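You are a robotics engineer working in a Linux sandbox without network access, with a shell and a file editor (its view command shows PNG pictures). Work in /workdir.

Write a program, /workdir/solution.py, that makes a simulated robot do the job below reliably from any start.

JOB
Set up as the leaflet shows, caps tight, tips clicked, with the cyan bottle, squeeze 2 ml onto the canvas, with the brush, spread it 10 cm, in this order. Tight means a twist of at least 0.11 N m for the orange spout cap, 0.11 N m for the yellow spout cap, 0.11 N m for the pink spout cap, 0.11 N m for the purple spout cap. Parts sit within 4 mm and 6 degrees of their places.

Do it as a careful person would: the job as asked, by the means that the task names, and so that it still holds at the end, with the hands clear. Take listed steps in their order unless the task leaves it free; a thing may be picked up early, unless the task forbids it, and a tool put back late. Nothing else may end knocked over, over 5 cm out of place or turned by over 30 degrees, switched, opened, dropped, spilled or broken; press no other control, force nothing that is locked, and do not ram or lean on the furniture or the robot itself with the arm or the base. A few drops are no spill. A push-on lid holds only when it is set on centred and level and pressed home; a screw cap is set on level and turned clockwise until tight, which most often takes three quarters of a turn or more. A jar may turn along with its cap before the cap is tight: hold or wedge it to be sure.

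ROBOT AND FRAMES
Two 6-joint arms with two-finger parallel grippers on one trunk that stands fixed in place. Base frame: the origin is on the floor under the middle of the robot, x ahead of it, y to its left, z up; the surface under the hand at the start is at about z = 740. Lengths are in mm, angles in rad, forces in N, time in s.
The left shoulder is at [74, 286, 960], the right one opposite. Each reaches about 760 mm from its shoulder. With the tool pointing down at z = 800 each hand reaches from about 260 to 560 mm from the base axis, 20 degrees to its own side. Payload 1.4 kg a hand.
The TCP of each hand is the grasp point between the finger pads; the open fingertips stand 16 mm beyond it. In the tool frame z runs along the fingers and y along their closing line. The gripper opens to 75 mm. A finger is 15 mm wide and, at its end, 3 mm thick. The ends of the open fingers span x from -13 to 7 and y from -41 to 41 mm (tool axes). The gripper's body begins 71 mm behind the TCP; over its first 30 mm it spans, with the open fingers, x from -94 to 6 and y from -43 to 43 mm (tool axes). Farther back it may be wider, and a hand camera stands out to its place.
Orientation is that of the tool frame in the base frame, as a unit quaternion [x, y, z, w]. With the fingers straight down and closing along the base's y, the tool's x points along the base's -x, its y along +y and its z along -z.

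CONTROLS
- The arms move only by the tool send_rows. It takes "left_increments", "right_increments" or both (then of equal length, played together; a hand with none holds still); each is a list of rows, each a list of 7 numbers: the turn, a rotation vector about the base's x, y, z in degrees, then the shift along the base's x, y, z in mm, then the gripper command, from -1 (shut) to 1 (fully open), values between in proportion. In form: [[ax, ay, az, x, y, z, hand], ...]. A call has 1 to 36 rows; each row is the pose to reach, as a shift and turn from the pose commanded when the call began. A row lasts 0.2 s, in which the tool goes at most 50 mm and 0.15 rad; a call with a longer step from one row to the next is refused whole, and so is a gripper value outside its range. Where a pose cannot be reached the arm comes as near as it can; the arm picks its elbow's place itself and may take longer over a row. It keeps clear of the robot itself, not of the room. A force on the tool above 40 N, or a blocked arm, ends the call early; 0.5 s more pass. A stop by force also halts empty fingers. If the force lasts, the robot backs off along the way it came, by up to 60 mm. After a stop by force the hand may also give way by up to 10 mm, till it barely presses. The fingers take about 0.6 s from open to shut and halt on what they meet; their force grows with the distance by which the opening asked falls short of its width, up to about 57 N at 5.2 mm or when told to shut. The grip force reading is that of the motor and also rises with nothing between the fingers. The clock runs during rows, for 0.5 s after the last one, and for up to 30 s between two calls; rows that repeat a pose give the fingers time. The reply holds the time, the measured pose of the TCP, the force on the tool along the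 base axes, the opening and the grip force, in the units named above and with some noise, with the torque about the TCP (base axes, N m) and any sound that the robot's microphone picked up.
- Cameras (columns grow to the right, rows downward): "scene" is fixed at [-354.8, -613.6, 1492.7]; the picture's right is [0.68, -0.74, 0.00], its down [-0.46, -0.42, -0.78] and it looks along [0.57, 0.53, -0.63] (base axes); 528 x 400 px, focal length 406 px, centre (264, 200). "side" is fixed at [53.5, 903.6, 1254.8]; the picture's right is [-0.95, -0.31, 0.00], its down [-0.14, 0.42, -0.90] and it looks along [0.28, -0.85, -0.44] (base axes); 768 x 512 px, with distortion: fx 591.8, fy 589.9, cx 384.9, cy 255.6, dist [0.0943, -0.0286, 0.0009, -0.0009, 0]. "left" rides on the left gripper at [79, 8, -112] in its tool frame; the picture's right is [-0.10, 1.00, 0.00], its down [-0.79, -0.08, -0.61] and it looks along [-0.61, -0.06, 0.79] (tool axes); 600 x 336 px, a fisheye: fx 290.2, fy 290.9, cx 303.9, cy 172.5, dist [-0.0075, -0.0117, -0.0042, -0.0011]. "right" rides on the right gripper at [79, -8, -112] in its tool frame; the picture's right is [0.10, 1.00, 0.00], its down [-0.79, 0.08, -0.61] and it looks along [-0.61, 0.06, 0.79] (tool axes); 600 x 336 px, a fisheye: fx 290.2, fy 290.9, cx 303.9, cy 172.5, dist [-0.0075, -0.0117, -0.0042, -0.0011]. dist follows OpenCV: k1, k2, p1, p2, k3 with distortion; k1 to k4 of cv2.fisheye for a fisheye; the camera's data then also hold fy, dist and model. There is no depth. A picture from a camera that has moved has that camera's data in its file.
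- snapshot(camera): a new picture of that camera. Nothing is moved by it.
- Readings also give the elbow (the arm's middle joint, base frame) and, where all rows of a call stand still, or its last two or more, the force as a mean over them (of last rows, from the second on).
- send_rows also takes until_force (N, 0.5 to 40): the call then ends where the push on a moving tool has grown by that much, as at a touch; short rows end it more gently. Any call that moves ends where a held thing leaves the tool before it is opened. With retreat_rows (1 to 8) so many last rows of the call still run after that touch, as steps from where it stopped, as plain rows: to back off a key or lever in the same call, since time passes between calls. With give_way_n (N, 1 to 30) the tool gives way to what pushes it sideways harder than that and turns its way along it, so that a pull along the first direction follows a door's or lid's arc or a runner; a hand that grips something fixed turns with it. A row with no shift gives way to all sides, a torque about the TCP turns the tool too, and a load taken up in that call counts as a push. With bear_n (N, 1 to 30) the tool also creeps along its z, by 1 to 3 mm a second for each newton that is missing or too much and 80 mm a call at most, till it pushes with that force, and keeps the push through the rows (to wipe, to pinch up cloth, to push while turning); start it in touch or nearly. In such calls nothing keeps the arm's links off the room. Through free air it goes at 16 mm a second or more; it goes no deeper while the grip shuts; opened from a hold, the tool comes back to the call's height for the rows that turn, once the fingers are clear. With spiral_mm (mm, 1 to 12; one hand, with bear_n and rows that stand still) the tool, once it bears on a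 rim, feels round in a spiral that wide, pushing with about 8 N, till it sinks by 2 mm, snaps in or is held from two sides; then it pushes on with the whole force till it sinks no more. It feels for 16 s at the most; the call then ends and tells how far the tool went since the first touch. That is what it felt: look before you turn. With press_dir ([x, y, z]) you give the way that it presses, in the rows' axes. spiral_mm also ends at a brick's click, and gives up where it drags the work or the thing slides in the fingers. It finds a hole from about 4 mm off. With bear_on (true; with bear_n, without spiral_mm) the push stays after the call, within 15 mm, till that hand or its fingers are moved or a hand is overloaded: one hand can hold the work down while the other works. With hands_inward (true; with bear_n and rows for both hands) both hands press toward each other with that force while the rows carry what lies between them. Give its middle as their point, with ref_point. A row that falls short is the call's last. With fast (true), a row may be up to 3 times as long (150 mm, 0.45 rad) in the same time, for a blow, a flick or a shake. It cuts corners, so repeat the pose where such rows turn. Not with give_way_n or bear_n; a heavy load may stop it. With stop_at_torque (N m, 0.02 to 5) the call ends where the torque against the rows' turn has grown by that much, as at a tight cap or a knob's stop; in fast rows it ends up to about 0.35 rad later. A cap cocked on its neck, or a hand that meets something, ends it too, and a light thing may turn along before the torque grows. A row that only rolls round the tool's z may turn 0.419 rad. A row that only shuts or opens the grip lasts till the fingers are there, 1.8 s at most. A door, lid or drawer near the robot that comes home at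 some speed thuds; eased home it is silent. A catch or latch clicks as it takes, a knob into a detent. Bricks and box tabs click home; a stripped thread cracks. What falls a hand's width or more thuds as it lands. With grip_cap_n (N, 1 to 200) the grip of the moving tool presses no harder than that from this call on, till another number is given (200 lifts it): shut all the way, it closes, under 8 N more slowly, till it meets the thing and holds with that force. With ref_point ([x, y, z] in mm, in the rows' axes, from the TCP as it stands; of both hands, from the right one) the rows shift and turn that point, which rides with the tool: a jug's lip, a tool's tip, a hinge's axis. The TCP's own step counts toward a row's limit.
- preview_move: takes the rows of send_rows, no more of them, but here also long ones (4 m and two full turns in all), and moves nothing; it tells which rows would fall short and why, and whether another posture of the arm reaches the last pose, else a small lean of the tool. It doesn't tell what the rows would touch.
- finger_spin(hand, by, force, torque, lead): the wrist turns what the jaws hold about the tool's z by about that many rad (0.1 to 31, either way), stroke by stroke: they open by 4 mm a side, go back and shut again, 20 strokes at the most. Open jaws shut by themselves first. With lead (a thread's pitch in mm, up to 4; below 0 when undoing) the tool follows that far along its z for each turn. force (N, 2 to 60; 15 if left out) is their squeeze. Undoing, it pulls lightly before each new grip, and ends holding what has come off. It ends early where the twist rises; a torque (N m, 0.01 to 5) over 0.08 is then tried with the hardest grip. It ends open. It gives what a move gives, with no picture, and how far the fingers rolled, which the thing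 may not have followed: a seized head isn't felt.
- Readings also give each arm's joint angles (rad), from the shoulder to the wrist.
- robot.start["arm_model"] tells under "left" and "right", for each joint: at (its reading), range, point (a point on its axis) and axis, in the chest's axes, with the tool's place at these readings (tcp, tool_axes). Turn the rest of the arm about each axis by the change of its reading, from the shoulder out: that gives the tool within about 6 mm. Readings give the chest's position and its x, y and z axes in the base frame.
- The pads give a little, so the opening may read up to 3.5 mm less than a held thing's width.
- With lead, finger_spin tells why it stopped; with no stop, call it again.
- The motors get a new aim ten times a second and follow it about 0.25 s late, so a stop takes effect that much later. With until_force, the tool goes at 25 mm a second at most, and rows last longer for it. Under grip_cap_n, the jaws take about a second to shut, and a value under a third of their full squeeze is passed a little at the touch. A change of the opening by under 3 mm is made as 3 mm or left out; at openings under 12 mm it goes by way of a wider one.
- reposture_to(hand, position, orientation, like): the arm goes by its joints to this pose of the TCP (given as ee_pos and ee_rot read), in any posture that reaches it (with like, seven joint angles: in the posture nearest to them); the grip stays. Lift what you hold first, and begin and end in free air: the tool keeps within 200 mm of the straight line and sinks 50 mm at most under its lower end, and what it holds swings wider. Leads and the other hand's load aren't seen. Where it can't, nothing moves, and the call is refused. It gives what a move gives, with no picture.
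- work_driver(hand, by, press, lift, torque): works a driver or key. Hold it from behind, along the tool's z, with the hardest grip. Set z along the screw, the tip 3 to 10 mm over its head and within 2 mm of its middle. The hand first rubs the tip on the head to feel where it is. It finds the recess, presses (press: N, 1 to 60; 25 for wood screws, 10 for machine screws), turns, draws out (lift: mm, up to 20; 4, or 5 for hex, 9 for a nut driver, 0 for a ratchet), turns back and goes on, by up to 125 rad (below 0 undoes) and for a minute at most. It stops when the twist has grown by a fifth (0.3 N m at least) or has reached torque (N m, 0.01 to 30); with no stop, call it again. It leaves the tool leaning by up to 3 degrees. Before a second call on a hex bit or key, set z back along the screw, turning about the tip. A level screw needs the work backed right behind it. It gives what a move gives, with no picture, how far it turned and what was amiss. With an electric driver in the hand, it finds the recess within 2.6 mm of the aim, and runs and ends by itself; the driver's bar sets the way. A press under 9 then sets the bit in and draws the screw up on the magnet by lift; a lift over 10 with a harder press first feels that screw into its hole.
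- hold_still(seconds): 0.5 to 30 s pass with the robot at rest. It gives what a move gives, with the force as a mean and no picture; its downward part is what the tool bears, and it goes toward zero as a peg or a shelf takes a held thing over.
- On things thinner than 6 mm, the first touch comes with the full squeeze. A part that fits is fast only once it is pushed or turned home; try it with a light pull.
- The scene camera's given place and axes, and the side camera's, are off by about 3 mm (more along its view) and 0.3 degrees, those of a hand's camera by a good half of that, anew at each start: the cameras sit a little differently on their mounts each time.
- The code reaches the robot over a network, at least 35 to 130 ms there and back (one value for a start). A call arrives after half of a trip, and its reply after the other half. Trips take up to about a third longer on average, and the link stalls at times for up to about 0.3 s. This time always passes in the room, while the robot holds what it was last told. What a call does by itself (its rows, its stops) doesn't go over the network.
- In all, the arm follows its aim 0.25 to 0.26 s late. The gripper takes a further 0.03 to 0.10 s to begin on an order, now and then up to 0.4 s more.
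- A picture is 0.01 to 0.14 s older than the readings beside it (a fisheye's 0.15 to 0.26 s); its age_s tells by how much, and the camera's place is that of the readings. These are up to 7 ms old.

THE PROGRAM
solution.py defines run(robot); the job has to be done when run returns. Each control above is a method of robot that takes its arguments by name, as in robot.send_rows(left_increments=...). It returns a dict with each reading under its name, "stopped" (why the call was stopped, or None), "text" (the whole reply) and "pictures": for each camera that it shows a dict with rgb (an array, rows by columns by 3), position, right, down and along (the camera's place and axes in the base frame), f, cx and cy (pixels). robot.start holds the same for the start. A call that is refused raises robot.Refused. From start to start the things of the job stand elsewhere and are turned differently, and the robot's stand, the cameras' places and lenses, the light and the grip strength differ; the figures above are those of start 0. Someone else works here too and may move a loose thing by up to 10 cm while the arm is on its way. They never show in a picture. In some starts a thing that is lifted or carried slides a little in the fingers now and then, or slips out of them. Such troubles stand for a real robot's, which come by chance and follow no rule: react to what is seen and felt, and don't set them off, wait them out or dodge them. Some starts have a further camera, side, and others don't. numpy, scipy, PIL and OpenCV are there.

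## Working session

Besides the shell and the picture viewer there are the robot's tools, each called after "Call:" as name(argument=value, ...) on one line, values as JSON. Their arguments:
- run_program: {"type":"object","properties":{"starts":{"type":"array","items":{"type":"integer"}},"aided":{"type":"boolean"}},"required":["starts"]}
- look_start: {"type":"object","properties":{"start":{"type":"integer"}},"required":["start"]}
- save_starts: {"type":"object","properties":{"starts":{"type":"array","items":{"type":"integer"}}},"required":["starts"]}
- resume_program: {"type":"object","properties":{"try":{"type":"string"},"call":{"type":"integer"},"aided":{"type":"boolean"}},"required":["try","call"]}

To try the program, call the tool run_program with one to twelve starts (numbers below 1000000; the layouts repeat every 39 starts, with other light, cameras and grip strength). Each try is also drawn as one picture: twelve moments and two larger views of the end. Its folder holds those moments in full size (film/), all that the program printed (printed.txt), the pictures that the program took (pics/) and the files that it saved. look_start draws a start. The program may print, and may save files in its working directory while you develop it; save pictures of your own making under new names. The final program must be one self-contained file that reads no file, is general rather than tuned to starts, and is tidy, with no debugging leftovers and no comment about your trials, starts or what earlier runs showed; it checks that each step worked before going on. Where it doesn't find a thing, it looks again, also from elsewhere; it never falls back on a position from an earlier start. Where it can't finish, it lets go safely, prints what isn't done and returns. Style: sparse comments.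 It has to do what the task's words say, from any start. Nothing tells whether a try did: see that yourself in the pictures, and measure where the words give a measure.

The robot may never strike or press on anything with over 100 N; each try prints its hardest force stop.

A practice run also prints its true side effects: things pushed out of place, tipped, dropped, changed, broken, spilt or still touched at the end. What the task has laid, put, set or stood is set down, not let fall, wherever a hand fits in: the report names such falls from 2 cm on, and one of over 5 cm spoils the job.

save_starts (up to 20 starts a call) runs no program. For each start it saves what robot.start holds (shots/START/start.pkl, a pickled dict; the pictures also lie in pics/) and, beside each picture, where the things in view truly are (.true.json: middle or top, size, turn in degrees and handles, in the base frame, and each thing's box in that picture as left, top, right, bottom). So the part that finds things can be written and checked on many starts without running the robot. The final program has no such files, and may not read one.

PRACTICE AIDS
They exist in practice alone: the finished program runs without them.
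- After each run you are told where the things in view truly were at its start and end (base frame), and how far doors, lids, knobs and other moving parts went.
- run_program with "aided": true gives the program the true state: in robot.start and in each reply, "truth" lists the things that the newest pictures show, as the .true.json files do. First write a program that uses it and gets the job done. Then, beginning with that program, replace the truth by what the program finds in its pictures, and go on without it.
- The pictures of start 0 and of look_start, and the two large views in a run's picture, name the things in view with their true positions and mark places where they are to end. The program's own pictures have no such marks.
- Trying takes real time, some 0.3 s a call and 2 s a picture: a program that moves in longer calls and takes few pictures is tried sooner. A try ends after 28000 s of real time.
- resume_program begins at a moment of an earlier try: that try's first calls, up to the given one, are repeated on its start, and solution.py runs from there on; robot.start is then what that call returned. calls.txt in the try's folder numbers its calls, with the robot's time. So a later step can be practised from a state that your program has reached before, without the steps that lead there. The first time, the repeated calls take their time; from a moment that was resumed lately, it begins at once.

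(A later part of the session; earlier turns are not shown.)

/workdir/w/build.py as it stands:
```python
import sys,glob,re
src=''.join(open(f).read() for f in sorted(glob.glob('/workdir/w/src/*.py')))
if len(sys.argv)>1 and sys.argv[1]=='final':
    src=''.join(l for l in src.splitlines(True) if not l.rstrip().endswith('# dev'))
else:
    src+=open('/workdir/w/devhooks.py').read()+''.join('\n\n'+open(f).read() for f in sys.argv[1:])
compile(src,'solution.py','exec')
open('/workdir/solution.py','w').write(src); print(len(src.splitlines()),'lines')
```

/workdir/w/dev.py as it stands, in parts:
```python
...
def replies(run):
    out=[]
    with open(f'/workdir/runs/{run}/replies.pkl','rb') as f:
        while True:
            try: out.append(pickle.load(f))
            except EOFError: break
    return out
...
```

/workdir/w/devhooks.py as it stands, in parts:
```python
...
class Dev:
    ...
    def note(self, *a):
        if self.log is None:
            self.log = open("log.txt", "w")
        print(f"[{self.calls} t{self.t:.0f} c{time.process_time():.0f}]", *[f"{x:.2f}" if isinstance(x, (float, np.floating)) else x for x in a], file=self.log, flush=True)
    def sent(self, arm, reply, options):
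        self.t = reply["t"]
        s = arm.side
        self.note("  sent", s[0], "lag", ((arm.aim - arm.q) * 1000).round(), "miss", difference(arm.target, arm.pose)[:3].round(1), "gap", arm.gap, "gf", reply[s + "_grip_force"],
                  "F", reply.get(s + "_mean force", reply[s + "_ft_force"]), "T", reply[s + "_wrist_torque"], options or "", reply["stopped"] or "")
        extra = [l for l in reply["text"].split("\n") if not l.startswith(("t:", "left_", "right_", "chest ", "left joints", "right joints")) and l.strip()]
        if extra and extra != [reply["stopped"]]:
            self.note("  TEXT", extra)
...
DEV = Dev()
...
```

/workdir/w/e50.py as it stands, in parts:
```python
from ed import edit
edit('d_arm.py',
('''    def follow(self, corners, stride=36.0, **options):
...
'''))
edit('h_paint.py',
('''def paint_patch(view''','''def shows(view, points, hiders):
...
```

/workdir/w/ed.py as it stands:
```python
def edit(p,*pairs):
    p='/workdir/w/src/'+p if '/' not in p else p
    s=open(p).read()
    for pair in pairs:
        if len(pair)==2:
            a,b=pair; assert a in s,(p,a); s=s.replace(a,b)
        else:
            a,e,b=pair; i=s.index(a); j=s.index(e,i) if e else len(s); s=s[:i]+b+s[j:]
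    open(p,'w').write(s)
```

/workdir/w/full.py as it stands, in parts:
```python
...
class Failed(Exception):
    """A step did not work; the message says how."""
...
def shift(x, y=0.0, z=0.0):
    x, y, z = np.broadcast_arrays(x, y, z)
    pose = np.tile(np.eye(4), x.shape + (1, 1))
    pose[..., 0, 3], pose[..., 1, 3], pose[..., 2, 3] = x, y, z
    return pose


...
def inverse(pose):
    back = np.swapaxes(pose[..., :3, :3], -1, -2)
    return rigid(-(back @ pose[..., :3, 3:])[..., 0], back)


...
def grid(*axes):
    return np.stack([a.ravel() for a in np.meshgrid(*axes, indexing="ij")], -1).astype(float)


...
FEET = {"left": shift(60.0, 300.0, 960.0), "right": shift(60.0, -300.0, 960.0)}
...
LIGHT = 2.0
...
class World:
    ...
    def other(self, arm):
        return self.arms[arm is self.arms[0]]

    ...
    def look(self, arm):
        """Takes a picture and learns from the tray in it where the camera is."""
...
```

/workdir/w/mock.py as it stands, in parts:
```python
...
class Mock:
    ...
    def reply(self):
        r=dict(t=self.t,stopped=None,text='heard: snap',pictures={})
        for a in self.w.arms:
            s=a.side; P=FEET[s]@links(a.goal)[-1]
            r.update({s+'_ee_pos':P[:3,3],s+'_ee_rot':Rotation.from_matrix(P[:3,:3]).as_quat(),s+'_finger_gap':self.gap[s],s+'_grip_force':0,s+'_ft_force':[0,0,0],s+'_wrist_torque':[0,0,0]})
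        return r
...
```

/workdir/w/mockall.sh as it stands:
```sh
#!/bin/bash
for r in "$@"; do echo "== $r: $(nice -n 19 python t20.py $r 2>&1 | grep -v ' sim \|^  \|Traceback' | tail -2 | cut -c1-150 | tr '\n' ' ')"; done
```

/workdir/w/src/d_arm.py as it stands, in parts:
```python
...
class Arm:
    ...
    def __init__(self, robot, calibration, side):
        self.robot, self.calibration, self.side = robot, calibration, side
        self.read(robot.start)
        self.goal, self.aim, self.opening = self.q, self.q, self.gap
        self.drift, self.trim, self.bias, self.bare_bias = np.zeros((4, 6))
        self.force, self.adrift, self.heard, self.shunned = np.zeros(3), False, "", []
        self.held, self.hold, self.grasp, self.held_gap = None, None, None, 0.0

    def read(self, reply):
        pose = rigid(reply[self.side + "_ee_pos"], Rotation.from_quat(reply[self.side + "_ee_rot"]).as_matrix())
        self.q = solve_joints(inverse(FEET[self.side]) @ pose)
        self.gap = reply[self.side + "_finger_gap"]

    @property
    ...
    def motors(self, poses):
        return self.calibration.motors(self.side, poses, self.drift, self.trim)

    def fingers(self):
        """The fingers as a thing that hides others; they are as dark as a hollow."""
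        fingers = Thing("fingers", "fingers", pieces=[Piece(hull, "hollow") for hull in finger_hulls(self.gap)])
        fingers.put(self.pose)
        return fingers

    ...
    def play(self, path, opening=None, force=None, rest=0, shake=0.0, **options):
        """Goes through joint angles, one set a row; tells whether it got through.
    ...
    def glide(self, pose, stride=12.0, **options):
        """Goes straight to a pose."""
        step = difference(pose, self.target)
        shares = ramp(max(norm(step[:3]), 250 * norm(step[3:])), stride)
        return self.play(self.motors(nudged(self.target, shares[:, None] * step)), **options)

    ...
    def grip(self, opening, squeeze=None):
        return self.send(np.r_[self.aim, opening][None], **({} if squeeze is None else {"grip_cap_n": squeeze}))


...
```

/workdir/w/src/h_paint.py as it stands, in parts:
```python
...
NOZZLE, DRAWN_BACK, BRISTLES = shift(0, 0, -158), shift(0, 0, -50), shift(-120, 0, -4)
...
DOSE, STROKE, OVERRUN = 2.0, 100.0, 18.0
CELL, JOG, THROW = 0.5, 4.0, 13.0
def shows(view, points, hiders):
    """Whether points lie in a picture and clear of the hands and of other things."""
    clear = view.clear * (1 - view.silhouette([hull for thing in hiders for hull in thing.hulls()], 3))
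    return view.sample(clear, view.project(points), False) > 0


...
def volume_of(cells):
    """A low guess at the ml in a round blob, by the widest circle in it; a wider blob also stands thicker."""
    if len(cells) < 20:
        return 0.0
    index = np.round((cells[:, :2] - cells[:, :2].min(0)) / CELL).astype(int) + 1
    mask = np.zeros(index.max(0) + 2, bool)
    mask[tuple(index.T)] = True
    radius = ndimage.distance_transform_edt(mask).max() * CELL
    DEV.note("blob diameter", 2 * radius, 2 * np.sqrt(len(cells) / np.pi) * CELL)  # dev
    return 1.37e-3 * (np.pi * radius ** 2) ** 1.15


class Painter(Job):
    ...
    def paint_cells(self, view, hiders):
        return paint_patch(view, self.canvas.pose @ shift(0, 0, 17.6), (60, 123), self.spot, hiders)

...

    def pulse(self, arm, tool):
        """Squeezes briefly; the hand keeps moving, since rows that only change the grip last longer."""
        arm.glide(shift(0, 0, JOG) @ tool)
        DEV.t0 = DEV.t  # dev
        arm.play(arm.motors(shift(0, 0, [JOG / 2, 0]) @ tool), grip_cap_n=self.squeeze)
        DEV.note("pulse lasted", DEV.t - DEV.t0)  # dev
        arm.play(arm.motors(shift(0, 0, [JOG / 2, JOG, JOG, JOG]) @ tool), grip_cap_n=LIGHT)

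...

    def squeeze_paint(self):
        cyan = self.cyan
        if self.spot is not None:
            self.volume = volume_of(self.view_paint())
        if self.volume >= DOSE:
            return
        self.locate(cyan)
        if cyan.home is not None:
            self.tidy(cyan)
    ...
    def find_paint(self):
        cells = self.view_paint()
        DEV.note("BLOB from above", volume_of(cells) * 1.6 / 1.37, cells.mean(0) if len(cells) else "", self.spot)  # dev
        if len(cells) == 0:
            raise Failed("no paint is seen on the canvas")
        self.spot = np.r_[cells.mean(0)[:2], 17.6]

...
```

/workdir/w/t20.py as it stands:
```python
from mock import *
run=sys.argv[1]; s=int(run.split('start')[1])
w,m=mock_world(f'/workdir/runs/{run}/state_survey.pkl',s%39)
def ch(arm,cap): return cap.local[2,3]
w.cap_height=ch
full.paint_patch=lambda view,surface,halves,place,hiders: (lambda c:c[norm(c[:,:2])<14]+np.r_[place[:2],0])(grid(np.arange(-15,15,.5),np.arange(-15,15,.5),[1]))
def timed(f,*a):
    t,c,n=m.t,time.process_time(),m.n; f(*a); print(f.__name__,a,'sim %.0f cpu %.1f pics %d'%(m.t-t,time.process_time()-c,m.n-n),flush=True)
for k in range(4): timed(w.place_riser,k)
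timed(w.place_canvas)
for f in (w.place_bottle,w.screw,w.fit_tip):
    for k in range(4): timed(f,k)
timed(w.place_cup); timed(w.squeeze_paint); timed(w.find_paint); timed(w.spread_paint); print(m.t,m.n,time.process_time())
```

```bash
cd /workdir/w; cat > t104.py <<'E'
import numpy as np
rng=np.random.default_rng(0)
def sim(thr,aim,single,adaptive=True,N=20000):
    out=[]
    for _ in range(N):
        full=rng.integers(50,61); pred=(15.5*full-545)*4.05e-3; rate=pred*np.exp(rng.normal(0,.10)); V=T=est=0; r=pred; lat=rng.uniform(.03,.15)
        bias=rng.normal(1,.035)
        while est<thr:
            if T==0: rows=2 if pred<single else max(2,int(round((aim/pred-.6)/.2)))
            else: rows=max(2,int(round(((aim-est)/r-.6)/.2))) if adaptive else 2
            t=.2*rows+.5+lat+rng.exponential(.02)+(rng.random()<.05)*rng.uniform(.15,.5)
            V+=rate*t*rng.normal(1,.06); T+=t
            est=V*bias*rng.normal(1,.03)*(1.03 if V<1.7 else 1); r=est/T
        out.append(V)
    o=np.array(out); return f'<2: {np.mean(o<2):.3f} >3: {np.mean(o>3):.3f} >3.5: {np.mean(o>3.5):.3f} >4: {np.mean(o>4):.3f} mean {o.mean():.2f}'
print('present',sim(2.19,0,9,False))
for thr in 2.05,2.1,2.15:
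  for aim in 2.4,2.5,2.6:
    for single in 9,1.4,1.3,1.2: print(thr,aim,single,sim(thr,aim,single,N=6000))
E
python t104.py
```

```text
present <2: 0.000 >3: 0.334 >3.5: 0.050 >4: 0.004 mean 2.83
2.05 2.4 9 <2: 0.003 >3: 0.206 >3.5: 0.038 >4: 0.003 mean 2.69
2.05 2.4 1.4 <2: 0.004 >3: 0.101 >3.5: 0.011 >4: 0.001 mean 2.56
2.05 2.4 1.3 <2: 0.003 >3: 0.087 >3.5: 0.008 >4: 0.000 mean 2.53
2.05 2.4 1.2 <2: 0.004 >3: 0.091 >3.5: 0.011 >4: 0.001 mean 2.52
2.05 2.5 9 <2: 0.002 >3: 0.200 >3.5: 0.035 >4: 0.003 mean 2.72
2.05 2.5 1.4 <2: 0.002 >3: 0.097 >3.5: 0.010 >4: 0.001 mean 2.60
2.05 2.5 1.3 <2: 0.002 >3: 0.090 >3.5: 0.008 >4: 0.001 mean 2.58
2.05 2.5 1.2 <2: 0.001 >3: 0.086 >3.5: 0.008 >4: 0.001 mean 2.57
2.05 2.6 9 <2: 0.001 >3: 0.218 >3.5: 0.035 >4: 0.004 mean 2.77
2.05 2.6 1.4 <2: 0.001 >3: 0.122 >3.5: 0.014 >4: 0.001 mean 2.67
2.05 2.6 1.3 <2: 0.001 >3: 0.102 >3.5: 0.006 >4: 0.000 mean 2.63
2.05 2.6 1.2 <2: 0.002 >3: 0.100 >3.5: 0.011 >4: 0.001 mean 2.63
2.1 2.4 9 <2: 0.001 >3: 0.211 >3.5: 0.040 >4: 0.003 mean 2.69
2.1 2.4 1.4 <2: 0.001 >3: 0.119 >3.5: 0.018 >4: 0.002 mean 2.59
2.1 2.4 1.3 <2: 0.002 >3: 0.116 >3.5: 0.020 >4: 0.001 mean 2.56
2.1 2.4 1.2 <2: 0.002 >3: 0.116 >3.5: 0.019 >4: 0.000 mean 2.56
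2.1 2.5 9 <2: 0.001 >3: 0.207 >3.5: 0.040 >4: 0.004 mean 2.72
2.1 2.5 1.4 <2: 0.001 >3: 0.113 >3.5: 0.015 >4: 0.001 mean 2.62
2.1 2.5 1.3 <2: 0.001 >3: 0.103 >3.5: 0.015 >4: 0.001 mean 2.60
2.1 2.5 1.2 <2: 0.001 >3: 0.117 >3.5: 0.014 >4: 0.001 mean 2.60
2.1 2.6 9 <2: 0.001 >3: 0.220 >3.5: 0.043 >4: 0.005 mean 2.77
2.1 2.6 1.4 <2: 0.000 >3: 0.124 >3.5: 0.014 >4: 0.001 mean 2.68
2.1 2.6 1.3 <2: 0.001 >3: 0.117 >3.5: 0.015 >4: 0.001 mean 2.65
2.1 2.6 1.2 <2: 0.001 >3: 0.119 >3.5: 0.013 >4: 0.000 mean 2.65
2.15 2.4 9 <2: 0.001 >3: 0.222 >3.5: 0.040 >4: 0.004 mean 2.71
2.15 2.4 1.4 <2: 0.001 >3: 0.154 >3.5: 0.029 >4: 0.001 mean 2.63
2.15 2.4 1.3 <2: 0.001 >3: 0.137 >3.5: 0.024 >4: 0.001 mean 2.59
2.15 2.4 1.2 <2: 0.001 >3: 0.149 >3.5: 0.030 >4: 0.002 mean 2.60
2.15 2.5 9 <2: 0.000 >3: 0.217 >3.5: 0.041 >4: 0.004 mean 2.74
2.15 2.5 1.4 <2: 0.000 >3: 0.133 >3.5: 0.024 >4: 0.002 mean 2.64
2.15 2.5 1.3 <2: 0.000 >3: 0.120 >3.5: 0.021 >4: 0.001 mean 2.62
2.15 2.5 1.2 <2: 0.000 >3: 0.134 >3.5: 0.023 >4: 0.000 mean 2.63
2.15 2.6 9 <2: 0.000 >3: 0.220 >3.5: 0.044 >4: 0.005 mean 2.77
2.15 2.6 1.4 <2: 0.000 >3: 0.128 >3.5: 0.014 >4: 0.001 mean 2.68
2.15 2.6 1.3 <2: 0.000 >3: 0.128 >3.5: 0.020 >4: 0.001 mean 2.67
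2.15 2.6 1.2 <2: 0.000 >3: 0.127 >3.5: 0.017 >4: 0.001 mean 2.66
```

```bash
cd /workdir/w; python - <<'E'
from dev import *
for f in sorted(glob.glob('/workdir/runs/03[67]*/replies.pkl')):
    run=f.split('/')[3]; R=replies(run)
    g=np.array([r[s+'_grip_force'] for n,k,r in R for s in FEET if s+'_grip_force' in r]); print(run[-2:],np.median(g[g>45]).round(1),g.max(),end=' | ')
E
python - <<'E'
from ed import edit
edit('d_arm.py',
 ('''        self.robot, self.calibration, self.side = robot, calibration, side
''','''        self.robot, self.calibration, self.side, self.strength = robot, calibration, side, 0.0
'''),
 ('''        self.gap = reply[self.side + "_finger_gap"]
''','''        self.time, self.gap = reply["t"], reply[self.side + "_finger_gap"]
        self.strength = max(self.strength, reply[self.side + "_grip_force"])
'''))
edit('h_paint.py',
 ('''    """A low guess at the ml in a round blob, by the widest circle in it; a wider blob also stands thicker."""''',
  '''    """The ml in a round blob, by the widest circle in it; the paint stands nearly 4 mm thick."""'''),
 ('''    return 1.37e-3 * (np.pi * radius ** 2) ** 1.15''','''    return 3.9e-3 * np.pi * radius ** 2'''),
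 ('''    def pulse(self, arm, tool):''','''    def squeeze_paint(''','''    def pulse(self, arm, tool, seconds):
        """Squeezes for about some seconds, one at the least, and tells how long it did.

        The hand keeps moving, since rows that only change the grip last longer.
        """
        arm.glide(shift(0, 0, JOG) @ tool)
        began, rows = arm.time, max(round((seconds - 0.6) / 0.2), 2)
        arm.play(arm.motors(shift(0, 0, np.linspace(JOG, 0, rows + 1)[1:]) @ tool), grip_cap_n=self.squeeze)
        lasted = arm.time - began
        DEV.note("pulse lasted", lasted, "asked", seconds)  # dev
        arm.play(arm.motors(shift(0, 0, [JOG / 2, JOG, JOG, JOG]) @ tool), grip_cap_n=LIGHT)
        return lasted

    def dose(self, arm, pose, place):
        """Squeezes the held bottle at a pose, pulse by pulse, and measures the blob after each."""
        aim, back = pose @ inverse(self.cyan.local), pose @ DRAWN_BACK @ inverse(self.cyan.local)
        aside, dry = self.aside(arm, back, place), 0
        # Till it is measured, the flow in ml a second is guessed from the strength of the grip.
        flow = 0.063 * (max(hand.strength for hand in self.arms) - 35.5)
        while self.volume < DOSE + 0.1:
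            missing = DOSE + 0.5 - self.volume
            seconds = self.pulse(arm, aim, missing / flow if missing < 1.95 * flow else 1.0)
            arm.glide(back)
            arm.glide(aside, 24.0)
            view, hiders = self.look(self.other(arm)), [self.cyan, arm.fingers()]
            volume = volume_of(self.paint_cells(view, hiders))
            DEV.note("DOSE", self.squeeze, "volume", volume, shows(view, place + grid((-8, 8), (-8, 8), [0]), hiders))  # dev
            if volume < DOSE + 0.1 and not shows(view, place + grid((-8, 8), (-8, 8), [0]), hiders).all():
                raise Failed("the paint cannot be watched")
            flow, self.volume = (volume - self.volume) / seconds, volume
            dry = (dry + 1) * (flow < 0.1)
            self.squeeze = min(self.squeeze + (dry > 0), 16.0)
            if dry > 2:
                raise Failed("too little paint comes out")

'''),
 ('''volume_of(cells) * 1.6 / 1.37''','''volume_of(cells) * 4.05 / 3.9'''))
E
echo "Arm.strength, Arm.time = 55.0, 0.0" >> devhooks.py; grep -n '"t"\|grip_force' mock.py; sed -n 1,200p mock.py | head -90
```

```text
54 53.0 53.5 | 55 57.0 57.6 | 56 59.0 59.6 | 57 57.0 57.6 | 58 60.0 60.4 | 59 57.0 57.6 | 60 53.0 53.7 | 61 52.0 52.7 | 62 51.0 52.1 | 63 53.1 53.7 | 64 58.0 58.7 | 65 59.0 59.8 | 66 54.0 54.8 | 67 59.0 59.6 | 68 55.9 57.0 | 69 52.0 52.6 | 70 56.0 56.5 | 71 52.0 52.6 | 72 50.0 50.9 | 73 60.0 61.0 | 74 50.0 50.6 | 75 52.9 53.8 | 76 59.1 59.7 | 77 60.0 60.6 | 14:            r.update({s+'_ee_pos':P[:3,3],s+'_ee_rot':Rotation.from_matrix(P[:3,:3]).as_quat(),s+'_finger_gap':self.gap[s],s+'_grip_force':0,s+'_ft_force':[0,0,0],s+'_wrist_torque':[0,0,0]})
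import sys
extra=sys.argv[1:]
from dev import *
import full
class Mock:
    class Refused(Exception): pass
    def __init__(self,start):
        self.start=start; self.t=0; self.w=None; self.n=0
        self.pose={s:rigid(start[s+'_ee_pos'],Rotation.from_quat(start[s+'_ee_rot']).as_matrix()) for s in FEET}; self.gap={s:75. for s in FEET}
    def reply(self):
        r=dict(t=self.t,stopped=None,text='heard: snap',pictures={})
        for a in self.w.arms:
            s=a.side; P=FEET[s]@links(a.goal)[-1]
            r.update({s+'_ee_pos':P[:3,3],s+'_ee_rot':Rotation.from_matrix(P[:3,:3]).as_quat(),s+'_finger_gap':self.gap[s],s+'_grip_force':0,s+'_ft_force':[0,0,0],s+'_wrist_torque':[0,0,0]})
        return r
    def send_rows(self,**kw):
        for a in self.w.arms:
            rows=kw.get(a.side+'_increments')
            if rows:
                R=np.array(rows); assert len(R)<=36 and np.abs(R[:,6]).max()<=1 and np.isfinite(R).all()
                P=nudged(np.eye(4),np.vstack([np.zeros(6),np.c_[R[:,3:6],R[:,:3]*DEG]])); d=difference(P[1:],P[:-1])
                assert norm(d[:,:3]).max()<=50 and norm(d[:,3:]).max()<=0.15,(norm(d[:,:3]).max(),norm(d[:,3:]).max())
                self.t+=0.2*len(R)+0.65; g=(R[-1,6]+1)*37.5
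                near=[t for t in self.w.things if t.local is not None and t.distance(a.pose[None,:3,3]+8*a.pose[:3,2])[0]<4]
                if near: g=max(g,GRIPS[min(near,key=lambda t:t.distance(a.pose[None,:3,3]+8*a.pose[:3,2])[0]).kind][0]-1)
                self.gap[a.side]=g
        return self.reply()
    def hold_still(self,seconds): self.t+=seconds; return self.reply()
    def snapshot(self,camera):
        r=self.reply(); p=dict(self.start['pictures'][camera]); self.n+=1
        if camera in FEET:
            a=self.w.arms[camera=='right']; C=FEET[camera]@links(a.q)[-1]@MOUNTS[camera]
            p.update(position=C[:3,3],right=C[:3,0],down=C[:3,1],along=C[:3,2])
        p['rgb']=np.full_like(p['rgb'],128); r['pictures']={camera:p}; return r
def mock_world(state,s,cls=None):
    os.makedirs('/tmp/mock',exist_ok=True); m=Mock(load(s)); w=thaw(state,m); w.__class__=cls or Painter; m.w=w; os.chdir('/tmp/mock')
    c=w.calibration
    if len(c.x)==57:
        n=Calibration(); keep=np.r_[0:21,24:30,30:51,54:63]; n.x[[21,22,23,51,52,53]]=0; n.x[keep]=c.x; n.covariance[np.ix_(keep,keep)]=c.covariance; c.x,c.covariance=n.x,n.covariance
    w.deepest=getattr(w,'deepest',155)
    for t in w.things:
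        n=Thing(t.name,t.kind,t.paint); keep={k:getattr(t,k) for k in('carrier','local','doubt','lost')}; t.__dict__.update(n.__dict__); t.__dict__.update(keep)
    for a in w.arms: a.held_gap=0
    DEV.both=DEV.torque=DEV.patch=lambda *a:None
    full.track=lambda t,d,v,o:(t.pose,d*0.01); full.World.place_view=lambda self,v:False; full.likeness=lambda *a:(0.9,50); DEV.draw=lambda *a,**k:None; DEV.save=lambda *a:None
    return w,m
```

```bash
cd /workdir/w; (./mockall.sh 037_start72 > /tmp/m1.txt &) ; ./mockall.sh 037_start74; sleep 20; cat /tmp/m1.txt; python build.py y5.py
```

```text
== 037_start74: full.Failed: the paint is not spread far enough 
== 037_start72: full.Failed: the paint is not spread far enough 
2616 lines
```

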